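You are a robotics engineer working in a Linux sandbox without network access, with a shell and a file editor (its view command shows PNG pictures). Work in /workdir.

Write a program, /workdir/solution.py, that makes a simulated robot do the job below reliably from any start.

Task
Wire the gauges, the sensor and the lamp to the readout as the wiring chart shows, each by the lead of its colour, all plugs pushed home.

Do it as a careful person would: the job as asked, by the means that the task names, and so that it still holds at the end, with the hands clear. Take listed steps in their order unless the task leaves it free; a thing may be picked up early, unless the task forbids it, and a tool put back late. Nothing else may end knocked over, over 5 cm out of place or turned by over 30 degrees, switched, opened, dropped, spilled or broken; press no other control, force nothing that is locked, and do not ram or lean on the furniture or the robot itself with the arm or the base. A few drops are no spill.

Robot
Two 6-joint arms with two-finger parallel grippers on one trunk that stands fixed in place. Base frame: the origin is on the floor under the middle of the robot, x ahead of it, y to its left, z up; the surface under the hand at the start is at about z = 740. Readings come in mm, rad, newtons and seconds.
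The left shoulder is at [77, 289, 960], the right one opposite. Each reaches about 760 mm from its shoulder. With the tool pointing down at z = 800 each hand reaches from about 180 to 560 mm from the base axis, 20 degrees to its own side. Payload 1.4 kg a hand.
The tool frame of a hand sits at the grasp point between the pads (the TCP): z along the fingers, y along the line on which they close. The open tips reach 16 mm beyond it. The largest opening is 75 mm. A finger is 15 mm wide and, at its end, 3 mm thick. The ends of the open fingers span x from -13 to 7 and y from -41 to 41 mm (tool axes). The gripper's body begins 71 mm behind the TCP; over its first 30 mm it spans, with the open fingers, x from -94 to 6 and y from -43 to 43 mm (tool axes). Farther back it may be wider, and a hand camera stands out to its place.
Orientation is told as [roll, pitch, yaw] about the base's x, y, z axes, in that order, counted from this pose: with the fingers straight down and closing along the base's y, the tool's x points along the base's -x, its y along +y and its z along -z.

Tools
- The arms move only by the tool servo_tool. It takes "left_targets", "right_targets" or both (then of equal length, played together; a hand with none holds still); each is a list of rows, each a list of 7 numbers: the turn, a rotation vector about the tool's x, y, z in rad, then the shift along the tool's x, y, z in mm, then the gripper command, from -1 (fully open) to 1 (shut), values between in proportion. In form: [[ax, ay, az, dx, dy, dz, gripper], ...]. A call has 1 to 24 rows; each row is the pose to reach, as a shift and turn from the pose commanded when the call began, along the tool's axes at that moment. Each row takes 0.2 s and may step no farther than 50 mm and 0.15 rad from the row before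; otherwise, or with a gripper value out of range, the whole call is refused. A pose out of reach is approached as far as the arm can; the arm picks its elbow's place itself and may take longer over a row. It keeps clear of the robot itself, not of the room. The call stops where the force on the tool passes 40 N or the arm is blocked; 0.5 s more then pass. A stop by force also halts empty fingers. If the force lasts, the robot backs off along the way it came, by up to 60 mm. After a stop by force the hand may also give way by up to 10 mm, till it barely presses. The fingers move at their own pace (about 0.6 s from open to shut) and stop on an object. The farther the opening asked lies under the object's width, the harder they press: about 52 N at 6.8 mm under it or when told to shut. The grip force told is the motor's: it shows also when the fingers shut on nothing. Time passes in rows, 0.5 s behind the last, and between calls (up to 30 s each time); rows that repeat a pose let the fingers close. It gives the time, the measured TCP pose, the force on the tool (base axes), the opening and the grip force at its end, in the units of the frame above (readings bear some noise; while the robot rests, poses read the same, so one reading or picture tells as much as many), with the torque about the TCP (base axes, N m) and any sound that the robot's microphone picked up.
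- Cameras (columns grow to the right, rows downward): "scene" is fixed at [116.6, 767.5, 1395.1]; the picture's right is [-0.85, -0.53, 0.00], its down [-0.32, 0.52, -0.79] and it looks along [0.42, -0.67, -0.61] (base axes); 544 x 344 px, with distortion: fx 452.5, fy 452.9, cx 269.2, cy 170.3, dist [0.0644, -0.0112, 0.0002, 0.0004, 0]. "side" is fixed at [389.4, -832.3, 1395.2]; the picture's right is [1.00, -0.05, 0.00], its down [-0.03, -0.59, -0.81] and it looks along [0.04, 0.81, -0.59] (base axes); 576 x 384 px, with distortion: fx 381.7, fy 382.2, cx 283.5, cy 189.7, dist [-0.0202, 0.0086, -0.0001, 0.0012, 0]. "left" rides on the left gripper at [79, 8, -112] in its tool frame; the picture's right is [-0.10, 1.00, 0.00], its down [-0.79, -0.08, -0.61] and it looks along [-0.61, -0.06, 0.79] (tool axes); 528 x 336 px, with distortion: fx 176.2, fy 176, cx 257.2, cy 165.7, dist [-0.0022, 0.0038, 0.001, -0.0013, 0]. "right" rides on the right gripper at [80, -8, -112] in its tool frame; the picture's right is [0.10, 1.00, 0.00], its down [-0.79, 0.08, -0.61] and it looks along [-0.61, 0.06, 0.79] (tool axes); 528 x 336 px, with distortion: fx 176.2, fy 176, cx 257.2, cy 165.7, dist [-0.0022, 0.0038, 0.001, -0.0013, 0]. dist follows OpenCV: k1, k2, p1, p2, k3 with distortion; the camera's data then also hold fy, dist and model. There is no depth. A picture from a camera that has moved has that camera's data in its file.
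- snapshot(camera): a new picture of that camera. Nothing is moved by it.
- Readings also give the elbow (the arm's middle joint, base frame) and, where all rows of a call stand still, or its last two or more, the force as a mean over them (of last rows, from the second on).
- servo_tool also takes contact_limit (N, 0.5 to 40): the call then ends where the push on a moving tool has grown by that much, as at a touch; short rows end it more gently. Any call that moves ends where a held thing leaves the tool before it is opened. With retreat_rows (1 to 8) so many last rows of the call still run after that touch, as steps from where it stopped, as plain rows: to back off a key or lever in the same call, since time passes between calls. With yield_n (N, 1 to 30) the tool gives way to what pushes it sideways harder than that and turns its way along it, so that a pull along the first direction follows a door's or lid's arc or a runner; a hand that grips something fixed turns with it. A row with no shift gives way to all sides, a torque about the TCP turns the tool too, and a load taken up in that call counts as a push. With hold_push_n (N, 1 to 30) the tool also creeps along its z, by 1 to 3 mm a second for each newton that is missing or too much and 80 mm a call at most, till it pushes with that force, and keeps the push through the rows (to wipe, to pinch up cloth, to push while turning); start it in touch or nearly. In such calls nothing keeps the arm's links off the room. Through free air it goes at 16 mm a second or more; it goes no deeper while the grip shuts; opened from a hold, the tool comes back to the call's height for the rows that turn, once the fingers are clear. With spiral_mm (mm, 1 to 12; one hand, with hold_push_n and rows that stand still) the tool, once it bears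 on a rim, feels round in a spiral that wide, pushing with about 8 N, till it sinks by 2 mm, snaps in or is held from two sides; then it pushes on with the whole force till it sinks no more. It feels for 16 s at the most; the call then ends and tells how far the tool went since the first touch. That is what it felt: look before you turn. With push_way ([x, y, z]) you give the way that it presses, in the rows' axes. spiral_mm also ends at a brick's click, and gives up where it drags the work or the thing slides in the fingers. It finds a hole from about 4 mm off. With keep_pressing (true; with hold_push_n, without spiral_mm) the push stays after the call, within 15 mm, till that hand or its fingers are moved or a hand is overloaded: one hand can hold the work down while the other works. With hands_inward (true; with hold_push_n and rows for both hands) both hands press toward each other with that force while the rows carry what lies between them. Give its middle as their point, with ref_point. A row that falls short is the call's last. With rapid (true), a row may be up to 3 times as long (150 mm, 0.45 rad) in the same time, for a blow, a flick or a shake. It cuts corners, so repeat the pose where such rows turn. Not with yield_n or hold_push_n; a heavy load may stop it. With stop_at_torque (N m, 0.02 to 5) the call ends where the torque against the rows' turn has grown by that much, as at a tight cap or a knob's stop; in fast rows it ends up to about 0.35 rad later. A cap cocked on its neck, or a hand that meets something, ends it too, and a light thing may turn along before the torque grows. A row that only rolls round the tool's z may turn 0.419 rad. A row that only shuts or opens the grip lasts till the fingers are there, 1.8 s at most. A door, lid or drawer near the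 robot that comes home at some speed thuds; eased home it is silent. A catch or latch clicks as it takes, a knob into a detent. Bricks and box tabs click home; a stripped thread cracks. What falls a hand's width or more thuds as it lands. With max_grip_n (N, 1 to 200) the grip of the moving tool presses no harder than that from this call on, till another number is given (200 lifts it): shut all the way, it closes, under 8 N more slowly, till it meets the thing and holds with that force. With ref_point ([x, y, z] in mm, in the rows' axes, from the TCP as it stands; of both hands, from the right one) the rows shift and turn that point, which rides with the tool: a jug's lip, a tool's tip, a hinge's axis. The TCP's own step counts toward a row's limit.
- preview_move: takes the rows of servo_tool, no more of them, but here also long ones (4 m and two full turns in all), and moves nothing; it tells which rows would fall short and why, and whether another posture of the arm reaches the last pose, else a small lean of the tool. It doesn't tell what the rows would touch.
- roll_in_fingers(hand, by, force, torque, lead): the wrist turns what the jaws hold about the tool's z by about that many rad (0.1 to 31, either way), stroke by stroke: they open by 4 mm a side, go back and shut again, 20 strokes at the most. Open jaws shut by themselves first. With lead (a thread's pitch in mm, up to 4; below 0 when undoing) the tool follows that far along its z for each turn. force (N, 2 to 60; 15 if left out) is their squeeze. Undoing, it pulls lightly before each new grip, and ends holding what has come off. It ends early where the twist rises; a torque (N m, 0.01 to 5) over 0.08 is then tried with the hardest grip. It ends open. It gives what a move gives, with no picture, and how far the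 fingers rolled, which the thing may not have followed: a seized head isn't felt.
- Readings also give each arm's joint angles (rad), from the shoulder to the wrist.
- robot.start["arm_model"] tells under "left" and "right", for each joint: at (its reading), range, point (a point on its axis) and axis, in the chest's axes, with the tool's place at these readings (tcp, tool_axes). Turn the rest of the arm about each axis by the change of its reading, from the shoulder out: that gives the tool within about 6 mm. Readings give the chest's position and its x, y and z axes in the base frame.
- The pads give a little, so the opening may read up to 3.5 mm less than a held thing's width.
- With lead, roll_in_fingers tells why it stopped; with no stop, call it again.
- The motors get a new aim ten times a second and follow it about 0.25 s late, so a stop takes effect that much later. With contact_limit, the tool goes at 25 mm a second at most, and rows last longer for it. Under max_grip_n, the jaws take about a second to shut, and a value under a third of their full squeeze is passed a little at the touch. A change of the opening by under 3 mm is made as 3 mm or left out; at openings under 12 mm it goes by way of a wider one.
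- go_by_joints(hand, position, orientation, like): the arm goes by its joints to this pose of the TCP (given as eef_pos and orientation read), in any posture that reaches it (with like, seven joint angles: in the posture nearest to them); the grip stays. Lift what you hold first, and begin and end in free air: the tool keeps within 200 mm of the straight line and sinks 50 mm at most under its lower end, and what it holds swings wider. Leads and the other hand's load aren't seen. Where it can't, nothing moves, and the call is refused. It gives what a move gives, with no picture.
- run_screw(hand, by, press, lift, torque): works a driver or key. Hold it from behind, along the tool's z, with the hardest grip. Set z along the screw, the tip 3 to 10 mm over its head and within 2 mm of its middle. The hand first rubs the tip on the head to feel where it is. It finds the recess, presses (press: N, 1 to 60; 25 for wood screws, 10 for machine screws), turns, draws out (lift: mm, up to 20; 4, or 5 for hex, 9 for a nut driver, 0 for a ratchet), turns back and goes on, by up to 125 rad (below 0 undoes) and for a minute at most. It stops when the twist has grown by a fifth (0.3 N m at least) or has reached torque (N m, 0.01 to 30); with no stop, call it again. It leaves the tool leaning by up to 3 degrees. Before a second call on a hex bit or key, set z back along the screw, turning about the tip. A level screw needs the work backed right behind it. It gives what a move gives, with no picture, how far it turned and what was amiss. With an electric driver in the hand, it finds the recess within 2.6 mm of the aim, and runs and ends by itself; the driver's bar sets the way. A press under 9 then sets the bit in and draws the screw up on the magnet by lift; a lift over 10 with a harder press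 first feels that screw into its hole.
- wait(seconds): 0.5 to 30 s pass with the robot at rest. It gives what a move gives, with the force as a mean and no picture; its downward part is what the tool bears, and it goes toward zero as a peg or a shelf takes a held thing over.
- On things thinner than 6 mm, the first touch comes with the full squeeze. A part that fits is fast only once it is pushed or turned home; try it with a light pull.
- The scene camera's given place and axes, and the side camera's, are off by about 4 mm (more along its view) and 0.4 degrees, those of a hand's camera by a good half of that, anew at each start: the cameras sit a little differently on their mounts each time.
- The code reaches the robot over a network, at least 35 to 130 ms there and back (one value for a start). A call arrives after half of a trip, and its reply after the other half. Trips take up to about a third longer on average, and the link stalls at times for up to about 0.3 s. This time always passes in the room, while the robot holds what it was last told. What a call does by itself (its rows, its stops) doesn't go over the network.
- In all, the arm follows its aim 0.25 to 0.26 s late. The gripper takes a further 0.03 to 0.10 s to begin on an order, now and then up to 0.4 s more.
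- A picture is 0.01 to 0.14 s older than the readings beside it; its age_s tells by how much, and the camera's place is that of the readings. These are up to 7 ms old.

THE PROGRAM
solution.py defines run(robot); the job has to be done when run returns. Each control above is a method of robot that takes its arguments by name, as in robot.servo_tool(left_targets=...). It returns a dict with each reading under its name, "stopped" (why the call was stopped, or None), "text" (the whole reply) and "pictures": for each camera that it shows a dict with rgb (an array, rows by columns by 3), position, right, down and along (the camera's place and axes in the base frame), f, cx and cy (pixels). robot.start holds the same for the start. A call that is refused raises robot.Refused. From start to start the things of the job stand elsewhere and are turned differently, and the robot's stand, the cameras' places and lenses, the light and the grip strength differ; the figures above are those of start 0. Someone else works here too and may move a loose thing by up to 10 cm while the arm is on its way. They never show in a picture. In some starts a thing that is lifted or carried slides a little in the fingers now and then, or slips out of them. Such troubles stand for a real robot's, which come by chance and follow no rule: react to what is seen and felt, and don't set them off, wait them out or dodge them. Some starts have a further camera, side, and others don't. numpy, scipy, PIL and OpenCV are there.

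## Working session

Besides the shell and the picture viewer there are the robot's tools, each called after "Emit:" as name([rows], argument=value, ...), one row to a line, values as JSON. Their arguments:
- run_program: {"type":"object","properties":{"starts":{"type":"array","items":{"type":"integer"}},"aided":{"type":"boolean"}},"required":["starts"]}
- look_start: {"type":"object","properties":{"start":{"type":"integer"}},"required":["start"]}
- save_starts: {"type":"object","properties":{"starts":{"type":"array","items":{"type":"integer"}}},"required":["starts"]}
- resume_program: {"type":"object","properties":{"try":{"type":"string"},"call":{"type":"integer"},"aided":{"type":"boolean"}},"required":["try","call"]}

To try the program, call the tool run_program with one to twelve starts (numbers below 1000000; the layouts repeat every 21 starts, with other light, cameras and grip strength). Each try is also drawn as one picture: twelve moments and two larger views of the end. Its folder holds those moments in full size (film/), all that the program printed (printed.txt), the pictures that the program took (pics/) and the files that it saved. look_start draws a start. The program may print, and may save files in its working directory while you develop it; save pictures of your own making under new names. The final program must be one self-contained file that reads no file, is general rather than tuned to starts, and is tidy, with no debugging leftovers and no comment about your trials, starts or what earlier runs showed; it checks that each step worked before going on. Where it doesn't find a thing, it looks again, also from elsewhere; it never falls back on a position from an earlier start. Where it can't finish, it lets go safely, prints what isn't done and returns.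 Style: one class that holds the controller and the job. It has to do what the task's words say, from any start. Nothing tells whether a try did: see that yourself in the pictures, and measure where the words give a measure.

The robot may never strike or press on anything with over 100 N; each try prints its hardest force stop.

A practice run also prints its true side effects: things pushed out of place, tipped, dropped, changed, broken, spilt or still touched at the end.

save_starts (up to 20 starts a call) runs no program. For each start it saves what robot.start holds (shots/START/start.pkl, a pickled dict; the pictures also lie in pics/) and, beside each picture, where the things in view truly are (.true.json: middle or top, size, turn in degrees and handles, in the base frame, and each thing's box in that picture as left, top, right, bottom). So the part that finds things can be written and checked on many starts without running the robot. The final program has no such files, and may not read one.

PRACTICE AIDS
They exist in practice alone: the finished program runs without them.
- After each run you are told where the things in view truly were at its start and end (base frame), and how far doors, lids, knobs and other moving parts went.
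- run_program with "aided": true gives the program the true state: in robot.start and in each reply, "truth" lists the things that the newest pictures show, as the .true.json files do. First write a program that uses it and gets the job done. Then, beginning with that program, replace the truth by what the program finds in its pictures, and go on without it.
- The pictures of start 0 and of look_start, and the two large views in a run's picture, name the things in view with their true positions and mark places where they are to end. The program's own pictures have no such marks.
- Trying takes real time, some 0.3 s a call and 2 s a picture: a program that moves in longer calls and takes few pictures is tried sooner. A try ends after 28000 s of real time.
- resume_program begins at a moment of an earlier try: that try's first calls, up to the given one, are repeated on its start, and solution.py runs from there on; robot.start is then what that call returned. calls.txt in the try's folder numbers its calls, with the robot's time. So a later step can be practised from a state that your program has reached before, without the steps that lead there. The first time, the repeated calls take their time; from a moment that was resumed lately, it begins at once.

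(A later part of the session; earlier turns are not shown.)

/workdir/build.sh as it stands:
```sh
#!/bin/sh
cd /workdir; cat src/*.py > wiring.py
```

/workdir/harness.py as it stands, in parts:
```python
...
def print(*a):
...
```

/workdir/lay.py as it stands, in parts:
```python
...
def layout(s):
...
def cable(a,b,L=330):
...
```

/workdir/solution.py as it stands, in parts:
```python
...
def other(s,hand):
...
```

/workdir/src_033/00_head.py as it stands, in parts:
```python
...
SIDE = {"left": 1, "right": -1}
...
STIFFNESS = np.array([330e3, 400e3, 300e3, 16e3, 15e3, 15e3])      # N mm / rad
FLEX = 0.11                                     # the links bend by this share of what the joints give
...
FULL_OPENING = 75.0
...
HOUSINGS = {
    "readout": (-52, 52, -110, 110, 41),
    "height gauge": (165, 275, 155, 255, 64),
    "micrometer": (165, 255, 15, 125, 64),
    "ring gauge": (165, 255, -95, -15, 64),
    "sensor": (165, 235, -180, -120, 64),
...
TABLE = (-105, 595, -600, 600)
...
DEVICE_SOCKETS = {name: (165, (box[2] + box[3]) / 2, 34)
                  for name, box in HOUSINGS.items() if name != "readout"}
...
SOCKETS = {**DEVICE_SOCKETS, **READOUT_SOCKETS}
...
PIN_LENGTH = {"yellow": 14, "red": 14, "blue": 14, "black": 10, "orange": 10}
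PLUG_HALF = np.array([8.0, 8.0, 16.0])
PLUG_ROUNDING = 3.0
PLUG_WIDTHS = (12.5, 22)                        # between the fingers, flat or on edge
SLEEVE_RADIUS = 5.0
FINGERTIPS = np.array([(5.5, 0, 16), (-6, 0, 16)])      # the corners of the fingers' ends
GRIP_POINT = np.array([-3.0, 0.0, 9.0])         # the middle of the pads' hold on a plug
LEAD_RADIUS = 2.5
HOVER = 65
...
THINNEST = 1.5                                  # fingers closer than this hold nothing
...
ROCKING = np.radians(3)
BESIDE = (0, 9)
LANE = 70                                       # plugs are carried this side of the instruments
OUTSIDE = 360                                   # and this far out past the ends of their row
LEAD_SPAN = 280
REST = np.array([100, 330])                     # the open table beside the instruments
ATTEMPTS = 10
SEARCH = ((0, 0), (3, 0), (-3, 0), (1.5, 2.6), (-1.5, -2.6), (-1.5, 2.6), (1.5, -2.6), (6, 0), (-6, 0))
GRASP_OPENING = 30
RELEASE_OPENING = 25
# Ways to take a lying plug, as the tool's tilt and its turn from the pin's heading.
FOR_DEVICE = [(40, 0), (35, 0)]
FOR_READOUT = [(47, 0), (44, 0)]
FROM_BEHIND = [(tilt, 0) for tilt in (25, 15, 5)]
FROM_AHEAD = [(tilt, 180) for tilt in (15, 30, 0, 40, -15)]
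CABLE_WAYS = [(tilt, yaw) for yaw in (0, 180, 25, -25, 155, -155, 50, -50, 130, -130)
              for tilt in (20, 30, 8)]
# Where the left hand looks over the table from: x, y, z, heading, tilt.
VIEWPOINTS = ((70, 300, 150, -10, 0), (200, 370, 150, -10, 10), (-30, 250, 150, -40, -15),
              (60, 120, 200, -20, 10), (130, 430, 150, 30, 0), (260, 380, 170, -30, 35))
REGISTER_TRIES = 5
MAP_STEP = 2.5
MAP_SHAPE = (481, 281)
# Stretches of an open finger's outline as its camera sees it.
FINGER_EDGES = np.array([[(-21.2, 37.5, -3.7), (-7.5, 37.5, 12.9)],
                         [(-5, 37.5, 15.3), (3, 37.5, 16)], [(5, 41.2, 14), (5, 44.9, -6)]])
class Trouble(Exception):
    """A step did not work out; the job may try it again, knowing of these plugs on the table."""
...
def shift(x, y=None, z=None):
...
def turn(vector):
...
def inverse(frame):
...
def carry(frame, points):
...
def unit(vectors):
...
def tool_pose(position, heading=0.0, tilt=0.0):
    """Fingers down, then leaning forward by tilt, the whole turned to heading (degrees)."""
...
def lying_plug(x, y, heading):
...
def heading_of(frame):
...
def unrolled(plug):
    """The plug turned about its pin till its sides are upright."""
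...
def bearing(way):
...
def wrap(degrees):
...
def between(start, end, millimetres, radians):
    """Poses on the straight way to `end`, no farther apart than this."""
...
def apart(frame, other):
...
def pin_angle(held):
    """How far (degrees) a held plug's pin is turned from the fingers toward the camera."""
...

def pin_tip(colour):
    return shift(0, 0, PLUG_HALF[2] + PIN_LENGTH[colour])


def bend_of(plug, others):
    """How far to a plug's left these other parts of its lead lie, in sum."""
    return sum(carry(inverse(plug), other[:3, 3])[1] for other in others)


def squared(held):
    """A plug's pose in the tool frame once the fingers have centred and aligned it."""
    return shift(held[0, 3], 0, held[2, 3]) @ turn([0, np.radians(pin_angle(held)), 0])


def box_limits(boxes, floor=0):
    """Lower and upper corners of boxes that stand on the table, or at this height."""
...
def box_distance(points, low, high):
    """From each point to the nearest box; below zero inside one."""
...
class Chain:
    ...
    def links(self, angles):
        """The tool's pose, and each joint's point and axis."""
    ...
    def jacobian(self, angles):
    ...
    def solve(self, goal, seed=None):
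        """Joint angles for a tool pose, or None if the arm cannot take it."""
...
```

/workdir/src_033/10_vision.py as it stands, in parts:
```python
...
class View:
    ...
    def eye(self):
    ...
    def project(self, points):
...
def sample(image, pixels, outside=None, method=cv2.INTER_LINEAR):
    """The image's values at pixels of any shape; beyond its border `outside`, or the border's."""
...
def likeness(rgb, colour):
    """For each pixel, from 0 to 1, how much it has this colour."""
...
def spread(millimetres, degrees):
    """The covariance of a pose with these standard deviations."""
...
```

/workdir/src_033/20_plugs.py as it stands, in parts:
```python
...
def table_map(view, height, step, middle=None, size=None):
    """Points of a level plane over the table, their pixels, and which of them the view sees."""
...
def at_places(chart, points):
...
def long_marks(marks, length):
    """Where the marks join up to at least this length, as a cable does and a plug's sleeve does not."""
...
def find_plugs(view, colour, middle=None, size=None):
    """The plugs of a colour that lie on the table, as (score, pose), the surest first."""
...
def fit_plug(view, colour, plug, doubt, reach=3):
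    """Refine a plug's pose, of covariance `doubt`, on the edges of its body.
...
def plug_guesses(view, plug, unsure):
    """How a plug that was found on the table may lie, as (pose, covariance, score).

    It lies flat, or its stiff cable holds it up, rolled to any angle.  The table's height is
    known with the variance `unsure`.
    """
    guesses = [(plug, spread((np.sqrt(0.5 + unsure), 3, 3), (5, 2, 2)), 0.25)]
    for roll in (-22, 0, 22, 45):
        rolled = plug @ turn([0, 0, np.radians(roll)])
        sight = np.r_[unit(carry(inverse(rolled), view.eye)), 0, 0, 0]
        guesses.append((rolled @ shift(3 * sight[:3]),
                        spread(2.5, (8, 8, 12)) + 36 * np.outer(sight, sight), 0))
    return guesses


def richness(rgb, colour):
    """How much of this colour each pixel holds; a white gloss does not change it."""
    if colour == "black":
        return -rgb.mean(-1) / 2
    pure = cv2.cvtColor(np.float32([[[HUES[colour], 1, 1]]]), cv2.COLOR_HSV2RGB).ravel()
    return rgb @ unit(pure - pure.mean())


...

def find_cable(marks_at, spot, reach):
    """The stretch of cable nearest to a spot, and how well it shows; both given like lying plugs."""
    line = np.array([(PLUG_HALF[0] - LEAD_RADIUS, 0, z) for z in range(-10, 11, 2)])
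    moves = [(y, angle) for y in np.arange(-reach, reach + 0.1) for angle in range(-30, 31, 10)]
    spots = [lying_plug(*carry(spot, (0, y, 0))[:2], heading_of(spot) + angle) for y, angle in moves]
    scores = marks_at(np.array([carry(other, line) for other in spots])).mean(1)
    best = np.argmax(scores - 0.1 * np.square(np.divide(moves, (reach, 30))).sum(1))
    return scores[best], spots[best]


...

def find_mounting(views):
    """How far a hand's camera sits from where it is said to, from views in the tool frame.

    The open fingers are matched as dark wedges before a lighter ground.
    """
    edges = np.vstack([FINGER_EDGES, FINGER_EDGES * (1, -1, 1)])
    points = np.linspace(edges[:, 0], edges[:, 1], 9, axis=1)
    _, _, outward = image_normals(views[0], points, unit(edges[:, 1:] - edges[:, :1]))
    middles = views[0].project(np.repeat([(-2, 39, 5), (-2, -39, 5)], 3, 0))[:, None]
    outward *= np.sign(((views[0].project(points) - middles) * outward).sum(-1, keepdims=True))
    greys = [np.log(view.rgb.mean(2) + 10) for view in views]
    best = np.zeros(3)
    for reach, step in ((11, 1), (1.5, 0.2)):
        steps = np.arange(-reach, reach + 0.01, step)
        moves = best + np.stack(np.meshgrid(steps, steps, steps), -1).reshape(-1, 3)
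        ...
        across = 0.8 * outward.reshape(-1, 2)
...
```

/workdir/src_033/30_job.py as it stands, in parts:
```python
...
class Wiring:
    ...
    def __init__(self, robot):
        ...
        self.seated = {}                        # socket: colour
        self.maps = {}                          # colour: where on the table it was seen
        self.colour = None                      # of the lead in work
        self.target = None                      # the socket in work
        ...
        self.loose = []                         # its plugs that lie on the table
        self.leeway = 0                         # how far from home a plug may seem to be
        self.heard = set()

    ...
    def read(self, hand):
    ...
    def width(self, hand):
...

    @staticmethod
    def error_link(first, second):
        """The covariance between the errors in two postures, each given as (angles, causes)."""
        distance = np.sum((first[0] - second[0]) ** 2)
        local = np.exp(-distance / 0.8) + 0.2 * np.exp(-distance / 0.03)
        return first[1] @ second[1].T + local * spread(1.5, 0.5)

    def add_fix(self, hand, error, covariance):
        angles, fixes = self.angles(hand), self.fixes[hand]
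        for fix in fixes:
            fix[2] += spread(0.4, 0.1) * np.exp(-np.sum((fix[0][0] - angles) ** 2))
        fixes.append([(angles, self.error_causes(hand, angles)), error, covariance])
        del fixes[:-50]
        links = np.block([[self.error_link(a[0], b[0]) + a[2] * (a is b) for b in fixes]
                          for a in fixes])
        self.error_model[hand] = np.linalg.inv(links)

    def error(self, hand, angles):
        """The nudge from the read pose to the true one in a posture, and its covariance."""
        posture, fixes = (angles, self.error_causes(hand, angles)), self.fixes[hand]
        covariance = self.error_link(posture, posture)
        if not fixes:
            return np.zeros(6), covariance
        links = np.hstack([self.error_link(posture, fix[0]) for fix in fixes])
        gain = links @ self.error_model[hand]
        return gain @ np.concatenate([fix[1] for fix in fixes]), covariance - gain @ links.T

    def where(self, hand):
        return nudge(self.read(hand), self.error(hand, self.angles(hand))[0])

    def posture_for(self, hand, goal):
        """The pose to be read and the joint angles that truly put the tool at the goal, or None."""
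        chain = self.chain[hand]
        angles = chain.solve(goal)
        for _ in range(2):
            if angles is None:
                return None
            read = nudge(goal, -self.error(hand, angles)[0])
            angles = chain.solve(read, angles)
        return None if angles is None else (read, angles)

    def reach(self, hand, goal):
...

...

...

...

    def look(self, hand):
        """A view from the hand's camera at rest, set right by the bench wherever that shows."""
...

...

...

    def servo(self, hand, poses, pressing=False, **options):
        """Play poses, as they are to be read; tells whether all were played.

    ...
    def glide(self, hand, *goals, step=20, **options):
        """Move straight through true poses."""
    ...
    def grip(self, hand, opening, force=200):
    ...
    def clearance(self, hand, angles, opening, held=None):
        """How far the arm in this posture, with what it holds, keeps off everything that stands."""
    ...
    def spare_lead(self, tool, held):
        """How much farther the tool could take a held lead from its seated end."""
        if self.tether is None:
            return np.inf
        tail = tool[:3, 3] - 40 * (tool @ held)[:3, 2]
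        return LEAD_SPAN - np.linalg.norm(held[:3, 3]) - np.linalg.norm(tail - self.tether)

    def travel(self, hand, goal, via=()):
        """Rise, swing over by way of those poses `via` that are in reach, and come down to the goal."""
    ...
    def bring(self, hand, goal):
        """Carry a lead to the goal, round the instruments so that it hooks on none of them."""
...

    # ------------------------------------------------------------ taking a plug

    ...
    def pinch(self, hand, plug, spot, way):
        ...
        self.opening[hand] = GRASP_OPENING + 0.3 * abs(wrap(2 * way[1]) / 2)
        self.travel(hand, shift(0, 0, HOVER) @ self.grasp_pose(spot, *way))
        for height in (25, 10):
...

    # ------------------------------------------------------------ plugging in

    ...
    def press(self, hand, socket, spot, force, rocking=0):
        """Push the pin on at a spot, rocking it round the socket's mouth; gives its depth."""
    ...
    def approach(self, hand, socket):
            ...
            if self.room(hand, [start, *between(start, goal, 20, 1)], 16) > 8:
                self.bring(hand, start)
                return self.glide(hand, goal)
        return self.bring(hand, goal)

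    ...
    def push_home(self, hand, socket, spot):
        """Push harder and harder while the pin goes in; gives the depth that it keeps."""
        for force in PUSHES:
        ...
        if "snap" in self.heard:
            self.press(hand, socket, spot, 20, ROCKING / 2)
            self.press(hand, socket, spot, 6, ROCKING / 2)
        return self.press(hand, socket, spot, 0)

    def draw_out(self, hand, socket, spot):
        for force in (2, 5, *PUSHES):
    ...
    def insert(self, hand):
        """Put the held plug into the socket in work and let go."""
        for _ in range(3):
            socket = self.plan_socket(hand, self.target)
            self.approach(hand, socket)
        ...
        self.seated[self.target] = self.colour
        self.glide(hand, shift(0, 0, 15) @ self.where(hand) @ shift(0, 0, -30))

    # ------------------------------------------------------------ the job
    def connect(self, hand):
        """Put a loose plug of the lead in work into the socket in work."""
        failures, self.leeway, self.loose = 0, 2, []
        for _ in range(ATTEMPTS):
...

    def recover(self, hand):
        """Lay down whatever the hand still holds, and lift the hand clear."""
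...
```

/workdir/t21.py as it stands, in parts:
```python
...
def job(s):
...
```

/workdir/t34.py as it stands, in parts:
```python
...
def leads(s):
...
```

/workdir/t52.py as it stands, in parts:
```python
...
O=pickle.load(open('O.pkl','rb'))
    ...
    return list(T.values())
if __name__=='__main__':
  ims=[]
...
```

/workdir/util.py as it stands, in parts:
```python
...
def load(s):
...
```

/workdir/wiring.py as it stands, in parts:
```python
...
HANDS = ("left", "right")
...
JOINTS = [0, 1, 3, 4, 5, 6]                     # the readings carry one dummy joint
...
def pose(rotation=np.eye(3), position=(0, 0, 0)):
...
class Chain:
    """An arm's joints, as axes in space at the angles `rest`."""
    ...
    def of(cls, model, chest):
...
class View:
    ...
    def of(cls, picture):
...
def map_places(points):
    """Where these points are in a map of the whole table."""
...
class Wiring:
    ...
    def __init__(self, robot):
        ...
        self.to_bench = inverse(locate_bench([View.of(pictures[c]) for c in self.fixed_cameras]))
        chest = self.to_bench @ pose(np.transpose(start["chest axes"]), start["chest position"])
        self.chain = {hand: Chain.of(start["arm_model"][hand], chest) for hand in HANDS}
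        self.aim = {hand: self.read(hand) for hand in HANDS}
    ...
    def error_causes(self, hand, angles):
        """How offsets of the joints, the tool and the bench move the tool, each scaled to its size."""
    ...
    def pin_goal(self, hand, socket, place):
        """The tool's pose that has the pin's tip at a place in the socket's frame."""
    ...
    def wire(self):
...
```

```bash
cd /workdir; cat > ed1.py <<'EOF'
import re
def sub(path, old, new, count=1):
    s=open(path).read()
    assert s.count(old)>=1, (path, old[:60])
    assert count!=1 or s.count(old)==1, ('many', path, old[:60])
    open(path,'w').write(s.replace(old,new))
def cut(path, start, end, new):
    s=open(path).read()
    a=s.index(start); b=s.index(end,a+1) if end else len(s)
    open(path,'w').write(s[:a]+new+s[b:])
H,V,P,J='src/00_head.py','src/10_vision.py','src/20_plugs.py','src/30_job.py'
EOF
cat > e.py <<'EOF'
from ed1 import *
cut(H,'LANE = 70','REGISTER_TRIES','''LEAD_SPAN = 280
CRANE_HEIGHT = 400                              # from here a lead hangs free of the table,
OVERHANG = 80                                   # with its far end this much behind the held plug
ARCHES = (200, 170)                             # half width and height of the room that wired leads take
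ATTEMPTS = 10
SEARCH = ((0, 0), (3, 0), (-3, 0), (1.5, 2.6), (-1.5, -2.6), (-1.5, 2.6), (1.5, -2.6), (6, 0), (-6, 0))
GRASP_OPENING = 30
RELEASE_OPENING = 25
# Ways to take a lying plug, as the tool's tilt and its turn from the pin's heading.
FOR_DEVICE = [(40, 0), (35, 0)]
FOR_READOUT = [(47, 0), (44, 0)]
FROM_BEHIND = [(tilt, 0) for tilt in (25, 15, 5)]
FROM_AHEAD = [(tilt, 180) for tilt in (15, 30, 0, 40, -15)]
ASKEW = [(tilt, yaw) for yaw in (25, -25, 45, -45) for tilt in (20, 35, 45)]
CABLE_WAYS = [(tilt, side * yaw) for yaws, tilts in (((0, 180), (20, 30, 8)), ((25, 155), (20, 30)),
                                                     ((0, 180, 25, 155, 45, 135, 62, 118), (44,)))
              for yaw in yaws for side in (1, -1)[:1 + bool(yaw % 180)] for tilt in tilts]
# Where the left hand looks over the table from: x, y, z, heading, tilt.
VIEWPOINTS = ((50, 290, 160, 0, 0), (90, 290, 160, -50, 5), (-30, 370, 110, 0, 5), (200, 370, 150, -10, 10),
              (30, 130, 170, 50, 0), (90, 450, 110, -50, 5))
''')
sub(H,'''PLUG_WIDTHS = (12.5, 22)                        # between the fingers, flat or on edge
''','''PLUG_WIDTHS = (12.5, 22)                        # between the fingers, flat or on edge
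FLAT_WIDTH = 16.8
''')
cut(H,'def bend_of','def squared','')
sub(H,'''def pin_tip(colour):''','''def opening_for(way):
    """The fingers need more room round what lies askew between them."""
    return min(GRASP_OPENING + 0.35 * abs(wrap(2 * way[1])), FULL_OPENING)


def pin_tip(colour):''')

cut(P,'''    for roll in (-22, 0, 22, 45):''','def richness','''    for pitch, roll in ((0, -22), (0, 0), (0, 22), (0, 45), (22, 0)):
        turned = plug @ turn([0, np.radians(pitch), 0]) @ turn([0, 0, np.radians(roll)])
        sight = np.r_[unit(carry(inverse(turned), view.eye)), 0, 0, 0]
        guesses.append((turned @ shift((3 + pitch / 6) * sight[:3]),
                        spread(2.5, (8, 8, 12)) + 36 * np.outer(sight, sight), 0))
    return guesses


''')
sub(P,'''It lies flat, or its stiff cable holds it up, rolled to any angle.  The table's height is
    known with the variance `unsure`.''','''It lies flat, or its stiff cable holds it up, on its nose or rolled to any angle.  The table's
    height is known with the variance `unsure`.''')
cut(P,'def find_cable','def find_mounting','''def find_cable(view, colour, spot):
    """The stretch of cable nearest to a spot, and how well it shows; both given like lying plugs."""
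    tint = likeness(view.rgb, colour).astype(np.float32)
    line = np.array([(PLUG_HALF[0] - LEAD_RADIUS, 0, z) for z in range(-10, 11, 2)])
    moves = list(product(range(-20, 21), range(-30, 31, 10)))
    spots = [lying_plug(*carry(spot, (0, y, 0))[:2], heading_of(spot) + angle) for y, angle in moves]
    scores = sample(tint, view.project([carry(other, line) for other in spots])).mean(1)
    best = np.argmax(scores - 0.1 * np.square(np.divide(moves, (20, 30))).sum(1))
    return scores[best], spots[best]


def cable_spots(marks):
    """Spots along the cables in a map of one colour, given like lying plugs."""
    places = np.argwhere(marks > 0.3)[:, ::-1] * MAP_STEP + (TABLE[0], TABLE[2])
    headings = np.arange(0, 180, 10)
    lines = np.array([carry(lying_plug(0, 0, heading), np.outer(range(-18, 19, 3), (0, 0, 1)))[:, :2]
                      for heading in headings])
    scores = np.minimum(at_places(marks, places[:, None, None] + lines), 0.7).mean(2)
    scores -= scores.min(1, keepdims=True)
    spots = []
    for k in np.argsort(-scores.max(1)):
        if scores[k].max() > 0.2 and all(np.linalg.norm(places[k] - spot[:2, 3]) > 15 for spot in spots):
            spots.append(lying_plug(*places[k], headings[scores[k].argmax()]))
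    return spots


''')

cut(J,'''        self.maps = {} ''','''        self.colour = None''','''        self.maps = {colour: np.zeros(MAP_SHAPE, np.float32) for colour in PIN_LENGTH}
        self.charted = np.zeros(MAP_SHAPE, bool)
''')
sub(J,'''        self.leeway = 0  ''','''        self.rests = []                         # where they have been laid before
        self.leeway = 0  ''')
cut(J,'    def travel(','    # ------------------------------------------------------------ taking a plug','''    def raised(self, hand, tool, height, back):
        """A pose lifted to this height and drawn back, within the span of a lead that is plugged in."""
        way = back * unit(self.chain[hand].points[0, :2] - tool[:2, 3])
        tool = shift(*way, max(0, height - tool[2, 3])) @ tool
        if self.held[hand] is None or self.tether is None:
            return tool
        lack = np.clip(15 - self.spare_lead(tool, self.held[hand]), 0, 50)
        return shift(*1.5 * lack * unit(self.tether[:2] - tool[:2, 3]), 0) @ tool

    def travel(self, hand, goal, via=()):
        """Rise, swing over by way of the poses `via`, and come down to the goal."""
        chain, here, held = self.chain[hand], self.where(hand), self.held[hand]
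        opening = self.opening[hand] if held is None else 16
        crossing = apart(here, goal) > 70 and min(SIDE[hand] * p[1, 3] for p in (here, goal)) < ARCHES[0]
        low = ARCHES[1] if crossing else 100
        best = (-np.inf, None, None)
        for height, back in ((low, 0), (low + 60, 0), (low, 40), (low + 60, 60), (low - 30, 0),
                             (70, 30), (240, 0), (250, 130)):
            raised = [self.raised(hand, p, height, back) for p in (here, *via, goal)]
            stops = [self.posture_for(hand, p) for p in (*raised, goal)]
            if any(stops[k] is None for k in (0, -2, -1)):
                continue
            over = [stops[0][1]]
            for _, angles in filter(None, stops[1:-1]):
                over += list(np.linspace(over[-1], angles,
                                         2 + int(np.abs(angles - over[-1]).max() / 0.1)))[1:]
            ends = [chain.solve(p, stop[1])
                    for stop, end in ((stops[0], self.read(hand)), (stops[-2], stops[-1][0]))
                    for p in between(stop[0], end, 20, 1)[:-1]]
            if any(angles is None for angles in ends):
                continue
            way = [chain.links(angles)[0] for angles in over]
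            room = min([self.clearance(hand, angles, opening, held) - 15 for angles in over]
                       + [self.clearance(hand, angles, opening) for angles in ends])
            if held is not None and self.tether is not None:
                spare = [self.spare_lead(p, held) for p in (self.read(hand), stops[-1][0], *way)]
                room = min(room, min(spare) - min(0, min(spare[:2]) - 15))
            if room > best[0]:
                best = (room, way, stops)
            if room > 0:
                break
        room, way, stops = best
        if room < -12:
            raise Trouble(f"the {hand} hand finds no free way")
        poses = [self.aim[hand]]
        for waypoint in (stops[0][0], *way[1:-1], stops[-2][0], stops[-1][0]):
            poses += between(poses[-1], waypoint, 35, 0.14)
        if not self.servo(hand, poses[1:]):
            raise Trouble(f"the {hand} hand was stopped on its way")

    def crane_pose(self, hand, place):
        """A pose high over a place on the table, or as near to that as the arm has room."""
        outward = unit(place - self.chain[hand].points[0, :2])
        for back, tilt in product(sorted(range(-90, 211, 30), key=abs), (50, 70, 30)):
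            goal = tool_pose((*(place - back * outward), CRANE_HEIGHT), bearing(outward), tilt)
            if self.room(hand, [goal, shift(0, 0, -90) @ goal], 16) > 16:
                return goal
        raise Trouble(f"the {hand} hand has no room to lift the {self.colour} lead")

    def plan_landing(self, hand, place):
        """Where to set a lead's far end down, for it to lie free once the held end is at the place."""
        gaps, side, costs = self.gaps(1), SIDE[hand], {}
        for x, out in product(range(70, 151, 20), range(150, 331, 20)):
            y = side * min(side * place[1] + out, 500)
            trail = np.array([(x - 10, y - side * drag) for drag in range(20, 111, 15)])
            costs[x, y] = (np.maximum(0, 35 - at_places(gaps, trail)).mean()
                           + 0.1 * abs(abs(y - place[1]) - 275) + 0.1 * abs(x - 90))
        return np.array(min(costs, key=costs.get))

    def hoist(self, hand, place):
        """Lift a loose lead clear of everything and let its far end down, on the way to the place."""
        landing = self.plan_landing(hand, place)
        pin = (self.crane_pose(hand, landing) @ self.held[hand])[:2, 2]
        top = self.crane_pose(hand, landing + OVERHANG * pin)
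        self.travel(hand, top, [self.crane_pose(hand, self.where(hand)[:2, 3])])
        self.reading = self.robot.wait(seconds=0.5)
        self.glide(hand, shift(0, 0, -90) @ top, step=25)

    def bear(self, hand, goals, point, force):
        """Command true poses, and as much more as the soft arm gives to a push at the point.

        Poses on the way that are out of reach are left out.
        """
        chain, poses = self.chain[hand], [self.aim[hand]]
        for goal in [goal for goal in goals[:-1] if self.posture_for(hand, goal)] + goals[-1:]:
            angles = self.reach(hand, goal)[1]
            torques = chain.jacobian(angles)[1].T @ np.r_[force, np.cross(point - goal[:3, 3], force)]
            poses += between(poses[-1], chain.links(angles + (1 + FLEX) * torques / STIFFNESS)[0], 20, 0.1)
        return self.servo(hand, poses[1:], pressing=True)

    # ------------------------------------------------------------ finding the leads

    def chart_table(self, view):
        """Enter what the view shows of the table into the maps of the leads."""
        grid, pixels, seen = table_map(view, LEAD_RADIUS, MAP_STEP)
        seen &= np.linalg.norm(grid - view.eye, axis=-1) < 3.2 * view.eye[2]
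        self.charted |= seen
        for colour in PIN_LENGTH:
            marks = sample(likeness(view.rgb, colour).astype(np.float32), pixels) * seen
            if colour == "black":
                marks *= long_marks(marks > 0.3, 50 / MAP_STEP)
            self.maps[colour][seen] = marks[seen]

    def gaps(self, wary):
        """A map of the distance to the other leads and, if wary, to what has not been seen."""
        others = np.max([marks for colour, marks in self.maps.items() if colour != self.colour], 0)
        free = (others < 0.35) & (self.charted | (not wary))
        return MAP_STEP * cv2.distanceTransform(np.uint8(free), cv2.DIST_L2, 3)

    def survey(self, hand, first):
        """Look over the hand's side of the table for loose plugs, pausing after each look.

        Of two sightings of one plug, the nearer counts.
        """
        sightings = [(0, plug) for plug in self.loose]
        for x, y, z, heading, tilt in np.roll(VIEWPOINTS, -first, 0):
            goal = tool_pose((x, SIDE[hand] * y, z), SIDE[hand] * heading, tilt)
            if self.room(hand, [goal], GRASP_OPENING) < 5:
                continue
            self.opening[hand] = GRASP_OPENING
            self.travel(hand, goal)
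            view = self.look(hand)
            self.chart_table(view)
            sightings += [(np.linalg.norm(plug[:3, 3] - view.eye), plug)
                          for _, plug in find_plugs(view, self.colour)]
            self.loose = [plug for distance, plug in sightings
                          if not any(d < distance and apart(plug, other) < 22 for d, other in sightings)]
            yield

''')
cut(J,'    @staticmethod\n    def grasp_pose','    # ------------------------------------------------------------ plugging in','''    @staticmethod
    def grasp_pose(plug, tilt, yaw):
        """The tool's pose on a lying plug; with no yaw, the camera is on the side of the lead."""
        dip = max(0, -np.degrees(np.arcsin(plug[2, 2])) * np.cos(np.radians(yaw)))
        tool = tool_pose((0, 0, 0), heading_of(plug) + yaw, tilt - dip)
        x, y, z = carry(plug, (0, 0, -6))
        return shift(*(x, y) - carry(tool, GRIP_POINT)[:2], z - 6 - carry(tool, FINGERTIPS)[:, 2].min()) @ tool

    def plan_grasp(self, hand, plug, ways, margin=3):
        """The first of these ways that has room, or None."""
        for way in ways:
            tool = self.grasp_pose(plug, *way)
            outward = shift(*2 * margin * unit(tool[:2, 3] - self.chain[hand].points[0, :2]), 0)
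            if (self.room(hand, [tool, shift(0, 0, HOVER) @ tool], opening_for(way)) > margin
                    and self.posture_for(hand, outward @ tool)):
                return way
        return None

    def pick(self, hand, plug, way):
        """Come down on a lying plug, looking again on the way, and lift it.

        Tells whether it is held deep and flat.  A cable that lies close by is let out of the grip.
        """
        colour, opening = self.colour, opening_for(way)
        self.opening[hand] = opening
        self.travel(hand, shift(0, 0, HOVER) @ self.grasp_pose(plug, *way))
        view = self.look(hand)
        near = [other for _, other in find_plugs(view, colour, plug[:2, 3], 30)]
        found = [other for other in near if other[:3, 2] @ plug[:3, 2] > 0.8]
        if not found:
            raise Trouble(f"the {colour} plug is not where it was", near)
        guesses = plug_guesses(view, min(found, key=lambda other: apart(plug, other)),
                               self.error(hand, self.angles(hand))[1][2, 2])
        for height in (30, 17, 0, None):
            for k, (plug, doubt, score) in enumerate(guesses):
                plug, doubt, share = fit_plug(view, colour, plug, doubt + spread(0.6, 1))
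                guesses[k] = (plug, doubt, score + share)
            plug = unrolled(max(guesses, key=lambda guess: guess[2])[0])
            if height is None:
                break
            tool = self.grasp_pose(plug, *way)
            if self.room(hand, [tool], opening) < -0.9:
                raise Trouble(f"there is no room round the {colour} plug", [plug])
            self.glide(hand, shift(0, 0, height) @ tool, step=10)
            view = self.look(hand)
        held = inverse(self.where(hand)) @ plug
        self.grip(hand, 0)
        flat = self.width(hand) < FLAT_WIDTH
        if not flat:
            self.grip(hand, opening)
            self.glide(hand, shift(0, 0, 4.5) @ tool)
            held = inverse(self.where(hand)) @ plug
            self.grip(hand, 0)
        if not self.holds_plug(hand):
            raise Trouble(f"the fingers missed the {colour} plug")
        self.lift(hand, held)
        return flat

    def holds_plug(self, hand):
        return PLUG_WIDTHS[0] < self.width(hand) < PLUG_WIDTHS[1]

    def lift(self, hand, held):
        self.held[hand] = squared(held)
        self.maps[self.colour][:] = 0
        self.loose = []
        self.glide(hand, shift(0, 0, 40) @ self.where(hand))

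    def pinch(self, hand, plug, spot, way):
        """Take a lead by its cable, at a spot that is given like a lying plug."""
        self.opening[hand] = opening_for(way)
        self.travel(hand, shift(0, 0, HOVER) @ self.grasp_pose(spot, *way))
        for height in (25, 10):
            score, spot = find_cable(self.look(hand), self.colour, spot)
            if score < 0.3:
                raise Trouble(f"the {self.colour} lead is not where it was")
            tool = self.grasp_pose(spot, *(self.plan_grasp(hand, spot, [way, *ways_like(way)], 1) or way))
            self.glide(hand, shift(0, 0, height) @ tool, step=10)
        for height in range(4, -17, -3):
            self.glide(hand, shift(0, 0, height) @ tool, pressing=True)
            if self.where(hand)[2, 3] - tool[2, 3] > height + 2.2:
                break
        self.grip(hand, 0)
        if not THINNEST < self.width(hand) < 9:
            raise Trouble(f"the fingers missed the {self.colour} lead")
        ahead = lying_plug(*tool[:2, 3], heading_of(tool) - 180 * (abs(way[1]) > 90))
        self.lift(hand, inverse(tool) @ ahead @ shift(0, 0, np.clip(apart(plug, spot), 30, 130)))
        return False

    def easy_lie(self, hand, place):
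        """The best place for a plug of the lead in work, and its easiest heading at this place."""
        side = SIDE[hand]
        if self.tether is None:
            return np.array([120, side * 290]), side * 15
        y = self.tether[1]
        return np.array([80, y + side * 200]), bearing(place - (-30, y + side * 70))

    def plan_rest(self, hand):
        """The tool's pose to lay the held plug in a free place, where it can be taken from behind."""
        gaps, held, side = self.gaps(1), self.held[hand], SIDE[hand]
        shoulder = self.chain[hand].points[0]
        flip = 180 * (pin_angle(held) > 45)
        slope = np.radians(0 if flip else max(0, pin_angle(held) + 42))
        laid = (shift(min(0, 5 - 30 * np.sin(slope)), 0, 0) @ turn([0, slope, 0])
                @ turn([0, 0, np.radians(flip)]) @ inverse(held))
        options = []
        for x, y in product(range(20, 221, 25), range(170, 471, 25)):
            place = np.array([x, side * y])
            best, easy = self.easy_lie(hand, place)
            cost = (0.15 * np.linalg.norm(place - best)
                    + sum(max(0, 50 - np.linalg.norm(place - other[:2, 3])) for other in self.rests))
            for roll in range(-90, 91, 15):
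                if abs(wrap(roll + flip)) > 105:
                    continue
                plug = lying_plug(*place, bearing(place - shoulder[:2]) + roll)
                line = carry(plug, [(0, 0, z) for z in (-140, -40, -20, 0, 20, 50)])
                free = at_places(gaps, line[1:-1])
                options.append((cost + 4 * max(0, 32 - free[1:].min()) + max(0, 15 - free[0])
                                + 0.5 * max(0, abs(wrap(heading_of(plug) - easy)) - 15)
                                + 1.5 * max(0, 50 - box_distance(line[3:], *box_limits(HOUSINGS.values())).min())
                                + max(0, TABLE[0] + 30 - line[0, 0])
                                + 3 * max(0, 35 - self.spare_lead(plug @ laid, held)), plug))
        options.sort(key=lambda option: option[0])
        for way, count in ((self.fit_ways()[0], 120), (FROM_BEHIND[1], 400)):
            for _, plug in options[:count]:
                tools = (self.grasp_pose(plug, *way), plug @ laid)
                if self.room(hand, [*tools, *(shift(0, 0, 90) @ tool for tool in tools)], 40) > 6:
                    self.rests.append(plug)
                    return plug @ laid
        raise Trouble(f"there is no place to lay the {self.colour} plug")

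    def put_down(self, hand):
        """Lay the held lead out; a plug that dangles from its cable is drawn straight."""
        tool, place = self.plan_rest(hand), self.rests[-1][:2, 3]
        if self.tether is None:
            self.hoist(hand, place)
        if self.holds_plug(hand):
            self.travel(hand, shift(0, 0, 30) @ tool)
            self.loose = self.rests[-1:]
        else:
            way = place - tool[:2, 3]
            with suppress(Trouble):
                self.travel(hand, shift(*way, np.linalg.norm(way) + 20) @ tool)
            self.glide(hand, shift(0, 0, 30) @ tool)
        self.look(hand)
        self.glide(hand, shift(0, 0, 1) @ tool, step=10)
        self.let_go(hand, GRASP_OPENING)
        self.glide(hand, shift(0, 0, 40) @ tool)

    def let_go(self, hand, opening):
        self.held[hand] = None
        self.grip(hand, opening)

    def fit_ways(self):
        return FOR_DEVICE if self.target in DEVICE_SOCKETS else FOR_READOUT

    def options(self, hand):
        """What can be done with the loose plugs, the best first, as (ready, action, arguments).

        A plug on a lead that is in at its other end has to point outward, or its cable would loop.
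        """
        gaps = self.gaps(0)
        plugs = sorted(self.loose, key=lambda plug: -min(at_places(gaps, plug[:3, 3]), 25))
        for ways, plug in product((self.fit_ways(), FROM_BEHIND, FROM_AHEAD, ASKEW), plugs):
            way = self.plan_grasp(hand, plug, ways)
            if way:
                untwisted = self.tether is None or -25 < SIDE[hand] * heading_of(plug) < 110
                yield ways is self.fit_ways() and untwisted, self.pick, (plug, way)
        plugs = plugs or [lying_plug(*self.easy_lie(hand, np.zeros(2))[0], 0)]
        spots = [(min(plugs, key=lambda plug: apart(plug, spot)), spot)
                 for spot in cable_spots(self.maps[self.colour]) if at_places(gaps, spot[:3, 3]) > 12]
        spots = sorted((pair for pair in spots if apart(*pair) > 35), key=lambda pair: apart(*pair))
        for margin, (plug, spot) in product((6, 1), spots[:24]):
            if spot[:3, 2] @ (plug - spot)[:3, 3] < 0:
                spot = spot @ turn([np.pi, 0, 0])
            way = self.plan_grasp(hand, spot, CABLE_WAYS, margin)
            if way:
                yield False, self.pinch, (plug, spot, way)

    def fetch(self, hand, failures):
        """Take a loose plug so that it can go in, or else lay it better; tells which was done.

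        After failures, it looks from elsewhere and passes over the options that seemed best.
        """
        skip = (failures + 1) // 3
        options = list(islice(self.options(hand), skip + 1)) if self.loose else []
        if failures > 1 or not options:
            for _ in self.survey(hand, failures // 2):
                options = list(islice(self.options(hand), skip + 1)) if self.loose else []
                if options and (options[0][0] or len(self.loose) > (self.tether is None)):
                    break
            else:
                options = list(islice(self.options(hand), skip + 1))
        if not options:
            raise Trouble(f"no {self.colour} plug is found within reach")
        ready, action, arguments = options[skip % len(options)]
        if action(hand, *arguments) and ready:
            if abs(pin_angle(self.held[hand]) + 90 - self.fit_ways()[0][0]) < 10:
                return True
        self.put_down(hand)
        return False

''')
sub(J,'''                self.bring(hand, start)
                return self.glide(hand, goal)
        return self.bring(hand, goal)''','''                self.travel(hand, start)
                return self.glide(hand, goal)
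        return self.travel(hand, goal)''')
sub(J,'''        """Push harder and harder while the pin goes in; gives the depth that it keeps."""''','''        """Push harder and harder while the pin goes in; gives its depth under a light push."""''')
sub(J,'''            self.press(hand, socket, spot, 20, ROCKING / 2)
            self.press(hand, socket, spot, 6, ROCKING / 2)
        return self.press(hand, socket, spot, 0)
''','''            self.press(hand, socket, spot, 20, ROCKING / 2)
        depth = self.press(hand, socket, spot, 6, ROCKING / 2)
        self.press(hand, socket, spot, 0)
        return depth
''')
sub(J,'''        for _ in range(3):
            socket = self.plan_socket''','''        if self.tether is None:
            self.hoist(hand, SOCKETS[self.target][:2])
        for _ in range(2):
            socket = self.plan_socket''')
sub(J,'''        self.glide(hand, shift(0, 0, 15) @ self.where(hand) @ shift(0, 0, -30))
''','''        clear = self.where(hand) @ shift(0, 0, -30)
        for height in (15, 60):
            self.glide(hand, shift(0, 0, height) @ clear)
''')
cut(J,'        failures, self.leeway, self.loose = 0, 2, []','    def recover','''        failures, self.leeway, self.loose, self.rests = 0, 2.5, [], []
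        for _ in range(ATTEMPTS):
            try:
                if self.fetch(hand, failures):
                    self.insert(hand)
                failures = 0
            except Trouble as trouble:
                print(f"Trying again: {trouble}.")
                failures = 0 if self.held[hand] is not None else failures + 1
                self.loose = trouble.plugs
                self.recover(hand)
            if self.target in self.seated:
                return

''')
sub(J,'''self.grasp_pose(spot, *(self.plan_grasp(hand, spot, [way, *ways_like(way)], 1) or way))''','''self.grasp_pose(spot, *way)''')
EOF
python e.py && sh build.sh && python -c "
import wiring; print(wiring.CABLE_WAYS)"
```

```text
[(20, 0), (30, 0), (8, 0), (20, 180), (30, 180), (8, 180), (20, 25), (30, 25), (20, -25), (30, -25), (20, 155), (30, 155), (20, -155), (30, -155), (44, 0), (44, 180), (44, 25), (44, -25), (44, 155), (44, -155), (44, 45), (44, -45), (44, 135), (44, -135), (44, 62), (44, -62), (44, 118), (44, -118)]
```

```bash
cd /workdir; cat > e.py <<'EOF'
from ed1 import *
sub(J,'''            if score < 0.3:
                raise Trouble(f"the {self.colour} lead is not where it was")
            tool = self.grasp_pose(spot, *way)
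''','''            alike = [other for other in CABLE_WAYS if abs(wrap(other[1] - way[1])) < 40]
            way = score > 0.3 and self.plan_grasp(hand, spot, [way, *alike], 0)
            if not way:
                raise Trouble(f"the {self.colour} lead is not where it can be taken")
            tool, self.opening[hand] = self.grasp_pose(spot, *way), opening_for(way)
''')
sub(J,'''+ 90 - self.fit_ways()[0][0]) < 10:''','''+ 92 - self.fit_ways()[0][0]) < 9:''')
EOF
python e.py && sh build.sh
cat > mock.py <<'EOF'
"""Kinematic dry run of the planning, no physics or pictures."""
import sys,time
from lay import *
import wiring
class Mock(Wiring):
    def __init__(s,n,seed):
        st=pickle.load(open(f'shots/{n}/start.pkl','rb')); s.dice=np.random.default_rng(seed); s.n=n
        s.to_bench=shift(-O[n][0],-O[n][1],-740)
        chest=s.to_bench@pose(np.transpose(st["chest axes"]),st["chest position"])
        s.chain={h:Chain.of(st['arm_model'][h],chest) for h in HANDS}
        s.q={h:np.array(st[f'{h}_joint angles'])[JOINTS] for h in HANDS}
        s.z={h:s.dice.standard_normal(18)*(seed>0)*np.r_[np.ones(12),np.ones(6)*.3] for h in HANDS}
        s.aim={h:s.read(h) for h in HANDS}; s.opening=dict.fromkeys(HANDS,75.); s.held=dict.fromkeys(HANDS); s.seated={}
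        s.maps={c:np.zeros(MAP_SHAPE,np.float32) for c in PIN_LENGTH}; s.charted=np.ones(MAP_SHAPE,bool)
        s.tether=None; s.loose=[]; s.rests=[]; s.heard=set(); s.L=layout(n); s.log=[]; s.rows=0; s.w=15.5; s.robot=s; s.low=99
        for c,P in s.L.items():
            if len(P)==1: P.append(P[0]@shift(0,-75,0))
            s.draw(c)
    def draw(s,c):
        s.maps[c][:]=0
        if len(s.L[c])==2: cv2.polylines(s.maps[c],[map_places(cable(*s.L[c])).round().astype(np.int32)],False,1.,2)
        for p in s.L[c]: cv2.line(s.maps[c],*map_places(carry(p,[(0,0,12),(0,0,-12)])).astype(int).tolist(),1.,6)
    def wait(s,**k): return None
    def angles(s,h): return s.q[h]
    def read(s,h): return s.chain[h].links(s.q[h])[0]
    def width(s,h): return s.w
    def error(s,h,q): return s.error_causes(h,q)@s.z[h],None
    def look(s,h): pass
    def servo(s,h,poses,pressing=False,**k):
        for p in poses:
            q=s.chain[h].solve(p,s.q[h]); s.rows+=1
            if q is None: s.log.append('UNREACH'); s.aim[h]=s.read(h); return False
            if np.abs(q-s.q[h]).max()>.5: s.log.append('JUMP%.1f'%np.abs(q-s.q[h]).max())
            s.q[h]=q; c=s.clearance(h,q,s.opening[h] or 16)
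            if c<-2: s.log.append('HIT%.0f@%s'%(c,inspect.stack(0)[2].function))
        s.aim[h]=s.read(h); return True
    def survey(s,hand,first):
        for x,y,z,hh,t in np.roll(VIEWPOINTS,-first,0):
            goal=tool_pose((x,SIDE[hand]*y,z),SIDE[hand]*hh,t)
            if s.room(hand,[goal],30)<5: s.log.append(f'noview{x},{y}'); continue
            s.opening[hand]=30; s.travel(hand,goal); s.loose=list(s.L[s.colour]); s.draw(s.colour); yield
    def pick(s,hand,plug,way):
        s.log.append('pick%d/%d'%way); s.opening[hand]=opening_for(way); tool=s.grasp_pose(plug,*way)
        s.travel(hand,shift(0,0,HOVER)@tool); s.glide(hand,tool); s.opening[hand]=0; s.w=15.5; s.lift(hand,inverse(tool)@plug)
        if s.dice.random()<FORCE and not s.rests: s.log.append('(bad)'); return False
        return True
    def pinch(s,hand,plug,spot,way):
        s.log.append('PINCH%d/%d,d%.0f'%(*way,apart(plug,spot))); s.opening[hand]=opening_for(way); tool=s.grasp_pose(spot,*way)
        s.travel(hand,shift(0,0,HOVER)@tool); s.glide(hand,tool); s.opening[hand]=0; s.w=4
        ahead=lying_plug(*tool[:2,3],heading_of(tool)-180*(abs(way[1])>90)); s.lift(hand,inverse(tool)@ahead@shift(0,0,np.clip(apart(plug,spot),30,130))); return False
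    def hoist(s,hand,place):
        super().hoist(hand,place); t=s.where(hand); b=t[:2,3]-80*(t@s.held[hand])[:2,2]; sd=SIDE[hand]
        b=b+(-10,-sd*60)+s.dice.normal(0,20,2); s.B=lying_plug(*b,sd*s.dice.uniform(20,88))
        if VERB: s.log.append('B'+lie(s.B))
    def put_down(s,hand):
        super().put_down(hand); p=s.rests[-1]; s.log.append('rest(%d,%d,h%d)'%(*p[:2,3],heading_of(p))); s.L[s.colour]=[p]+([s.B] if s.tether is None else [])
    def line_up(s,hand,socket):
        s.glide(hand,s.pin_goal(hand,socket,(0,0,-14))); return True
    def seat(s,hand,socket):
        s.glide(hand,s.pin_goal(hand,socket,(0,0,PIN_LENGTH[s.colour]))); s.L[s.colour]=[s.B] if s.tether is None else []; s.draw(s.colour); s.log.append(f'[{s.target[:4]}]'); return True
VERB=False; FORCE=float(sys.argv[3]) if len(sys.argv)>3 else 0
if __name__=='__main__':
  for n in eval(sys.argv[1]):
    for seed in eval(sys.argv[2]):
        m=Mock(n,seed); wiring.print=lambda t: m.log.append('<'+t.replace('Trying again: ','')+'>'); t0=time.time(); m.wire()
        out=[]
        for l in m.log:
            if not out or out[-1]!=l: out.append(l)
        builtins.print(n,seed,'%.0fs'%(time.time()-t0),m.rows,' '.join(out).replace('pick40/0 ','').replace('pick47/0 ','').replace('<All plugs are home.>','OK'),flush=True)
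EOF
(python mock.py "range(0,21,2)" "[0]" > m0.txt 2>&1 &  python mock.py "range(1,21,2)" "[0]" > m1.txt 2>&1; wait); cat m0.txt m1.txt | cut -c1-420
```

```text
/workdir/wiring.py:1226: RuntimeWarning: overflow encountered in multiply
  return MAP_STEP * cv2.distanceTransform(np.uint8(free), cv2.DIST_L2, 3)
0 0 9s 1096 [micr] [3] pick25/0 rest(120,295,h18) [heig] [2] pick25/0 rest(220,-320,h1) [sens] [TRIG] [ring] [1] [lamp] pick44/0 [OUT] OK
2 0 20s 1964 pick15/0 rest(120,295,h13) [micr] [3] [heig] [2] HIT-3@insert [sens] [TRIG] pick15/180 rest(95,-370,h48) [ring] noview200,370 <no blue plug is found within reach.> noview200,370 <no blue plug is found within reach.> noview200,370 <no blue plug is found within reach.> noview200,370 <no blue plug is found within reach.> noview200,370 <no blue plug is found within reach.> noview200,370 <no blue plug is foun
4 0 9s 1011 [micr] [3] [heig] [2] pick5/0 rest(20,-295,h-56) [sens] [TRIG] [ring] [1] [lamp] [OUT] OK
6 0 8s 1083 pick20/45 rest(120,295,h12) [micr] [3] [heig] [2] pick15/180 rest(95,-470,h51) [sens] [TRIG] [ring] [1] pick35/0 [lamp] pick44/0 [OUT] OK
8 0 9s 1054 pick-15/180 rest(120,295,h72) [micr] [3] pick35/0 [heig] [2] [sens] [TRIG] [ring] [1] [lamp] [OUT] OK
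10 0 10s 1133 [micr] [3] [heig] [2] PINCH30/-155,d44 rest(95,-295,h-85) [sens] [TRIG] pick15/180 rest(95,-295,h-85) [ring] [1] [lamp] [OUT] OK
12 0 8s 1217 pick15/180 rest(45,395,h-47) [micr] [3] pick5/0 rest(120,295,h25) [heig] [2] pick15/0 rest(220,-345,h-26) [sens] [TRIG] [ring] [1] [lamp] pick25/0 rest(70,-445,h-55) [OUT] OK
14 0 9s 1027 pick15/0 rest(145,320,h7) [micr] [3] [heig] [2] [sens] [TRIG] [ring] [1] [lamp] [OUT] OK
16 0 9s 1192 pick30/180 rest(120,420,h-79) [micr] pick25/0 rest(145,320,h58) [3] [heig] [2] pick25/0 rest(220,-320,h-5) [sens] [TRIG] [ring] pick25/0 rest(20,-295,h-64) [1] [lamp] [OUT] OK
18 0 10s 1064 pick35/0 [micr] [3] [heig] [2] pick45/-25 rest(195,-345,h-28) [sens] [TRIG] [ring] pick35/45 rest(145,-320,h-39) [1] [lamp] [OUT] OK
20 0 9s 1084 pick5/0 rest(120,295,h18) [micr] [3] [heig] [2] pick45/-45 rest(120,-320,h-28) [sens] [TRIG] [ring] [1] [lamp] pick44/0 [OUT] OK
/workdir/wiring.py:1226: RuntimeWarning: overflow encountered in multiply
  return MAP_STEP * cv2.distanceTransform(np.uint8(free), cv2.DIST_L2, 3)
1 0 12s 1154 [micr] [3] [heig] [2] HIT-3@insert PINCH44/-118,d72 rest(145,-370,h66) [sens] [TRIG] pick35/0 [ring] pick25/0 rest(20,-295,h-65) [1] pick25/0 rest(120,-295,h-30) [lamp] pick44/0 [OUT] OK
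3 0 9s 1183 pick35/0 [micr] pick25/0 rest(20,295,h63) [3] [heig] [2] PINCH44/-155,d53 rest(45,-420,h64) [sens] [TRIG] pick5/0 rest(95,-295,h-23) [ring] [1] [lamp] pick44/0 [OUT] OK
5 0 9s 1101 [micr] [3] [heig] [2] pick25/0 rest(220,-345,h-26) [sens] [TRIG] pick15/180 rest(95,-295,h-83) [ring] [1] [lamp] pick44/0 [OUT] OK
7 0 7s 1078 [micr] [3] [heig] [2] pick35/0 [sens] pick15/0 rest(95,-320,h-36) [TRIG] pick25/0 rest(120,-295,h-32) [ring] [1] [lamp] [OUT] OK
9 0 19s 2022 pick35/0 [micr] [3] pick15/0 rest(120,295,h18) [heig] [2] pick45/-25 rest(220,-320,h1) [sens] <no black plug is found within reach.> [ring] [1] [lamp] [OUT] <Not done: no plug is in at TRIG.>
11 0 8s 982 [micr] [3] [heig] [2] pick35/0 [sens] pick15/0 rest(95,-345,h-84) [TRIG] [ring] [1] [lamp] [OUT] OK
13 0 10s 1150 [micr] [3] [heig] [2] [sens] pick25/0 rest(145,-370,h-46) [TRIG] pick15/0 rest(170,-320,h-10) [ring] pick35/45 rest(70,-270,h-51) [1] pick25/0 rest(95,-295,h-24) [lamp] [OUT] OK
15 0 11s 1180 pick20/25 rest(120,295,h26) [micr] [3] [heig] [2] PINCH44/-135,d45 rest(95,-270,h-89) [sens] [TRIG] pick15/0 rest(120,-295,h-32) [ring] pick25/0 rest(70,-270,h-44) [1] [lamp] [OUT] OK
17 0 13s 1185 pick15/180 rest(120,345,h-57) [micr] [3] [heig] [2] pick45/-45 <the right hand finds no free way.> pick45/-45 <the right hand finds no free way.> PINCH44/-45,d37 rest(170,-320,h-22) [sens] [TRIG] [ring] [1] [lamp] [OUT] OK
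19 0 9s 1071 [micr] [3] [heig] [2] pick20/-25 rest(120,-295,h-33) [sens] [TRIG] [ring] [1] pick25/0 rest(120,-295,h-33) [lamp] pick44/0 [OUT] OK
```

```bash
cd /workdir; cat > t60.py <<'EOF'
from lay import *
for n in (2,9,12,19,3):
    j=job(n); j.seated={'micrometer':'red','3':'red','height gauge':'yellow','2':'yellow','sensor':'black'}
    print('layout',n,O[n][:2].round(),'rows x=140..0; cols y=-200..-480; h -25,-45,-65,-85')
    for x in range(140,-1,-35):
        row=[]
        for y in range(-200,-481,-40):
            c=''
            for h in (-25,-45,-65,-85):
                p=lying_plug(x,y,h)
                c+='F' if j.plan_grasp('right',p,FOR_READOUT) else 'b' if j.plan_grasp('right',p,FROM_BEHIND) else 'a' if j.plan_grasp('right',p,FROM_AHEAD+ASKEW) else '-'
            row.append(c)
        print('%4d'%x,*row)
EOF
python t60.py
```

```text
layout 2 [ 352. -120.] rows x=140..0; cols y=-200..-480; h -25,-45,-65,-85
 140 a--- Faa- FFa- FFFb FFFb FFFF FFFF FFFF
 105 bbbb FbbF FFFF FFFb FFFb FFFF FFFF FFFF
  70 Fbbb Fbbb FFFb FFFF FFFF FFFF FFFF FFFF
  35 FFbb FFbb FFFb FFFF FFFF FFFF FFFF FFFF
   0 FFbb FFbb FFFb FFFF FFFF FFFF FFFF FFFF
layout 9 [302.  30.] rows x=140..0; cols y=-200..-480; h -25,-45,-65,-85
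 140 a--- Faa- FFa- FFbb FFbb FFFF FFFF FFFF
 105 bbbb Fbbb FFFb FFFb FFFb FFFF FFFF FFFF
  70 Fbbb Fbbb FFFb FFFF FFFF FFFF FFFF FFFF
  35 FFbb FFbb FFFb FFFF FFFF FFFF FFFF FFFF
   0 bFbb bFbb bFFb bFFb bFFF bFFF bFFF bFFF
layout 12 [352.  80.] rows x=140..0; cols y=-200..-480; h -25,-45,-65,-85
 140 a--- Faa- FFa- FFbb FFbb FFFb FFFF FFFF
 105 bbbb Fbbb FFFa FFFb FFFb FFFF FFFF FFFF
  70 Fbbb Fbbb FFFb FFFb FFFF FFFF FFFF FFFF
  35 FFbb FFbb FFFb FFFb FFFF FFFF FFFF FFFF
   0 FFbb FFbb FFFb FFFb FFFF FFFF FFFF FFFF
layout 19 [ 304. -124.] rows x=140..0; cols y=-200..-480; h -25,-45,-65,-85
 140 a--- Faa- FFa- FFFb FFFb FFFF FFFF FFFF
 105 bbbb FbbF FFFF FFFb FFFF FFFF FFFF FFFF
  70 Fbbb Fbbb FFFb FFFF FFFF FFFF FFFF FFFF
  35 FFbb FFbb FFFb FFFF FFFF FFFF FFFF FFFF
   0 bFbb bFbb bFFb bFFF bFFF bFFF FFFF FFFF
layout 3 [405. -70.] rows x=140..0; cols y=-200..-480; h -25,-45,-65,-85
 140 a--- Faa- FFa- FFbb FFFb FFFF FFFF FFFF
 105 bbbb FbbF FFFF FFFb FFFb FFFF FFFF FFFF
  70 Fbbb Fbbb FFFb FFFF FFFF FFFF FFFF FFFF
  35 FFbb FFbb FFFb FFFF FFFF FFFF FFFF FFFF
   0 FFbb FFbb FFFb FFFF FFFF FFFF FFFF FFFF
```

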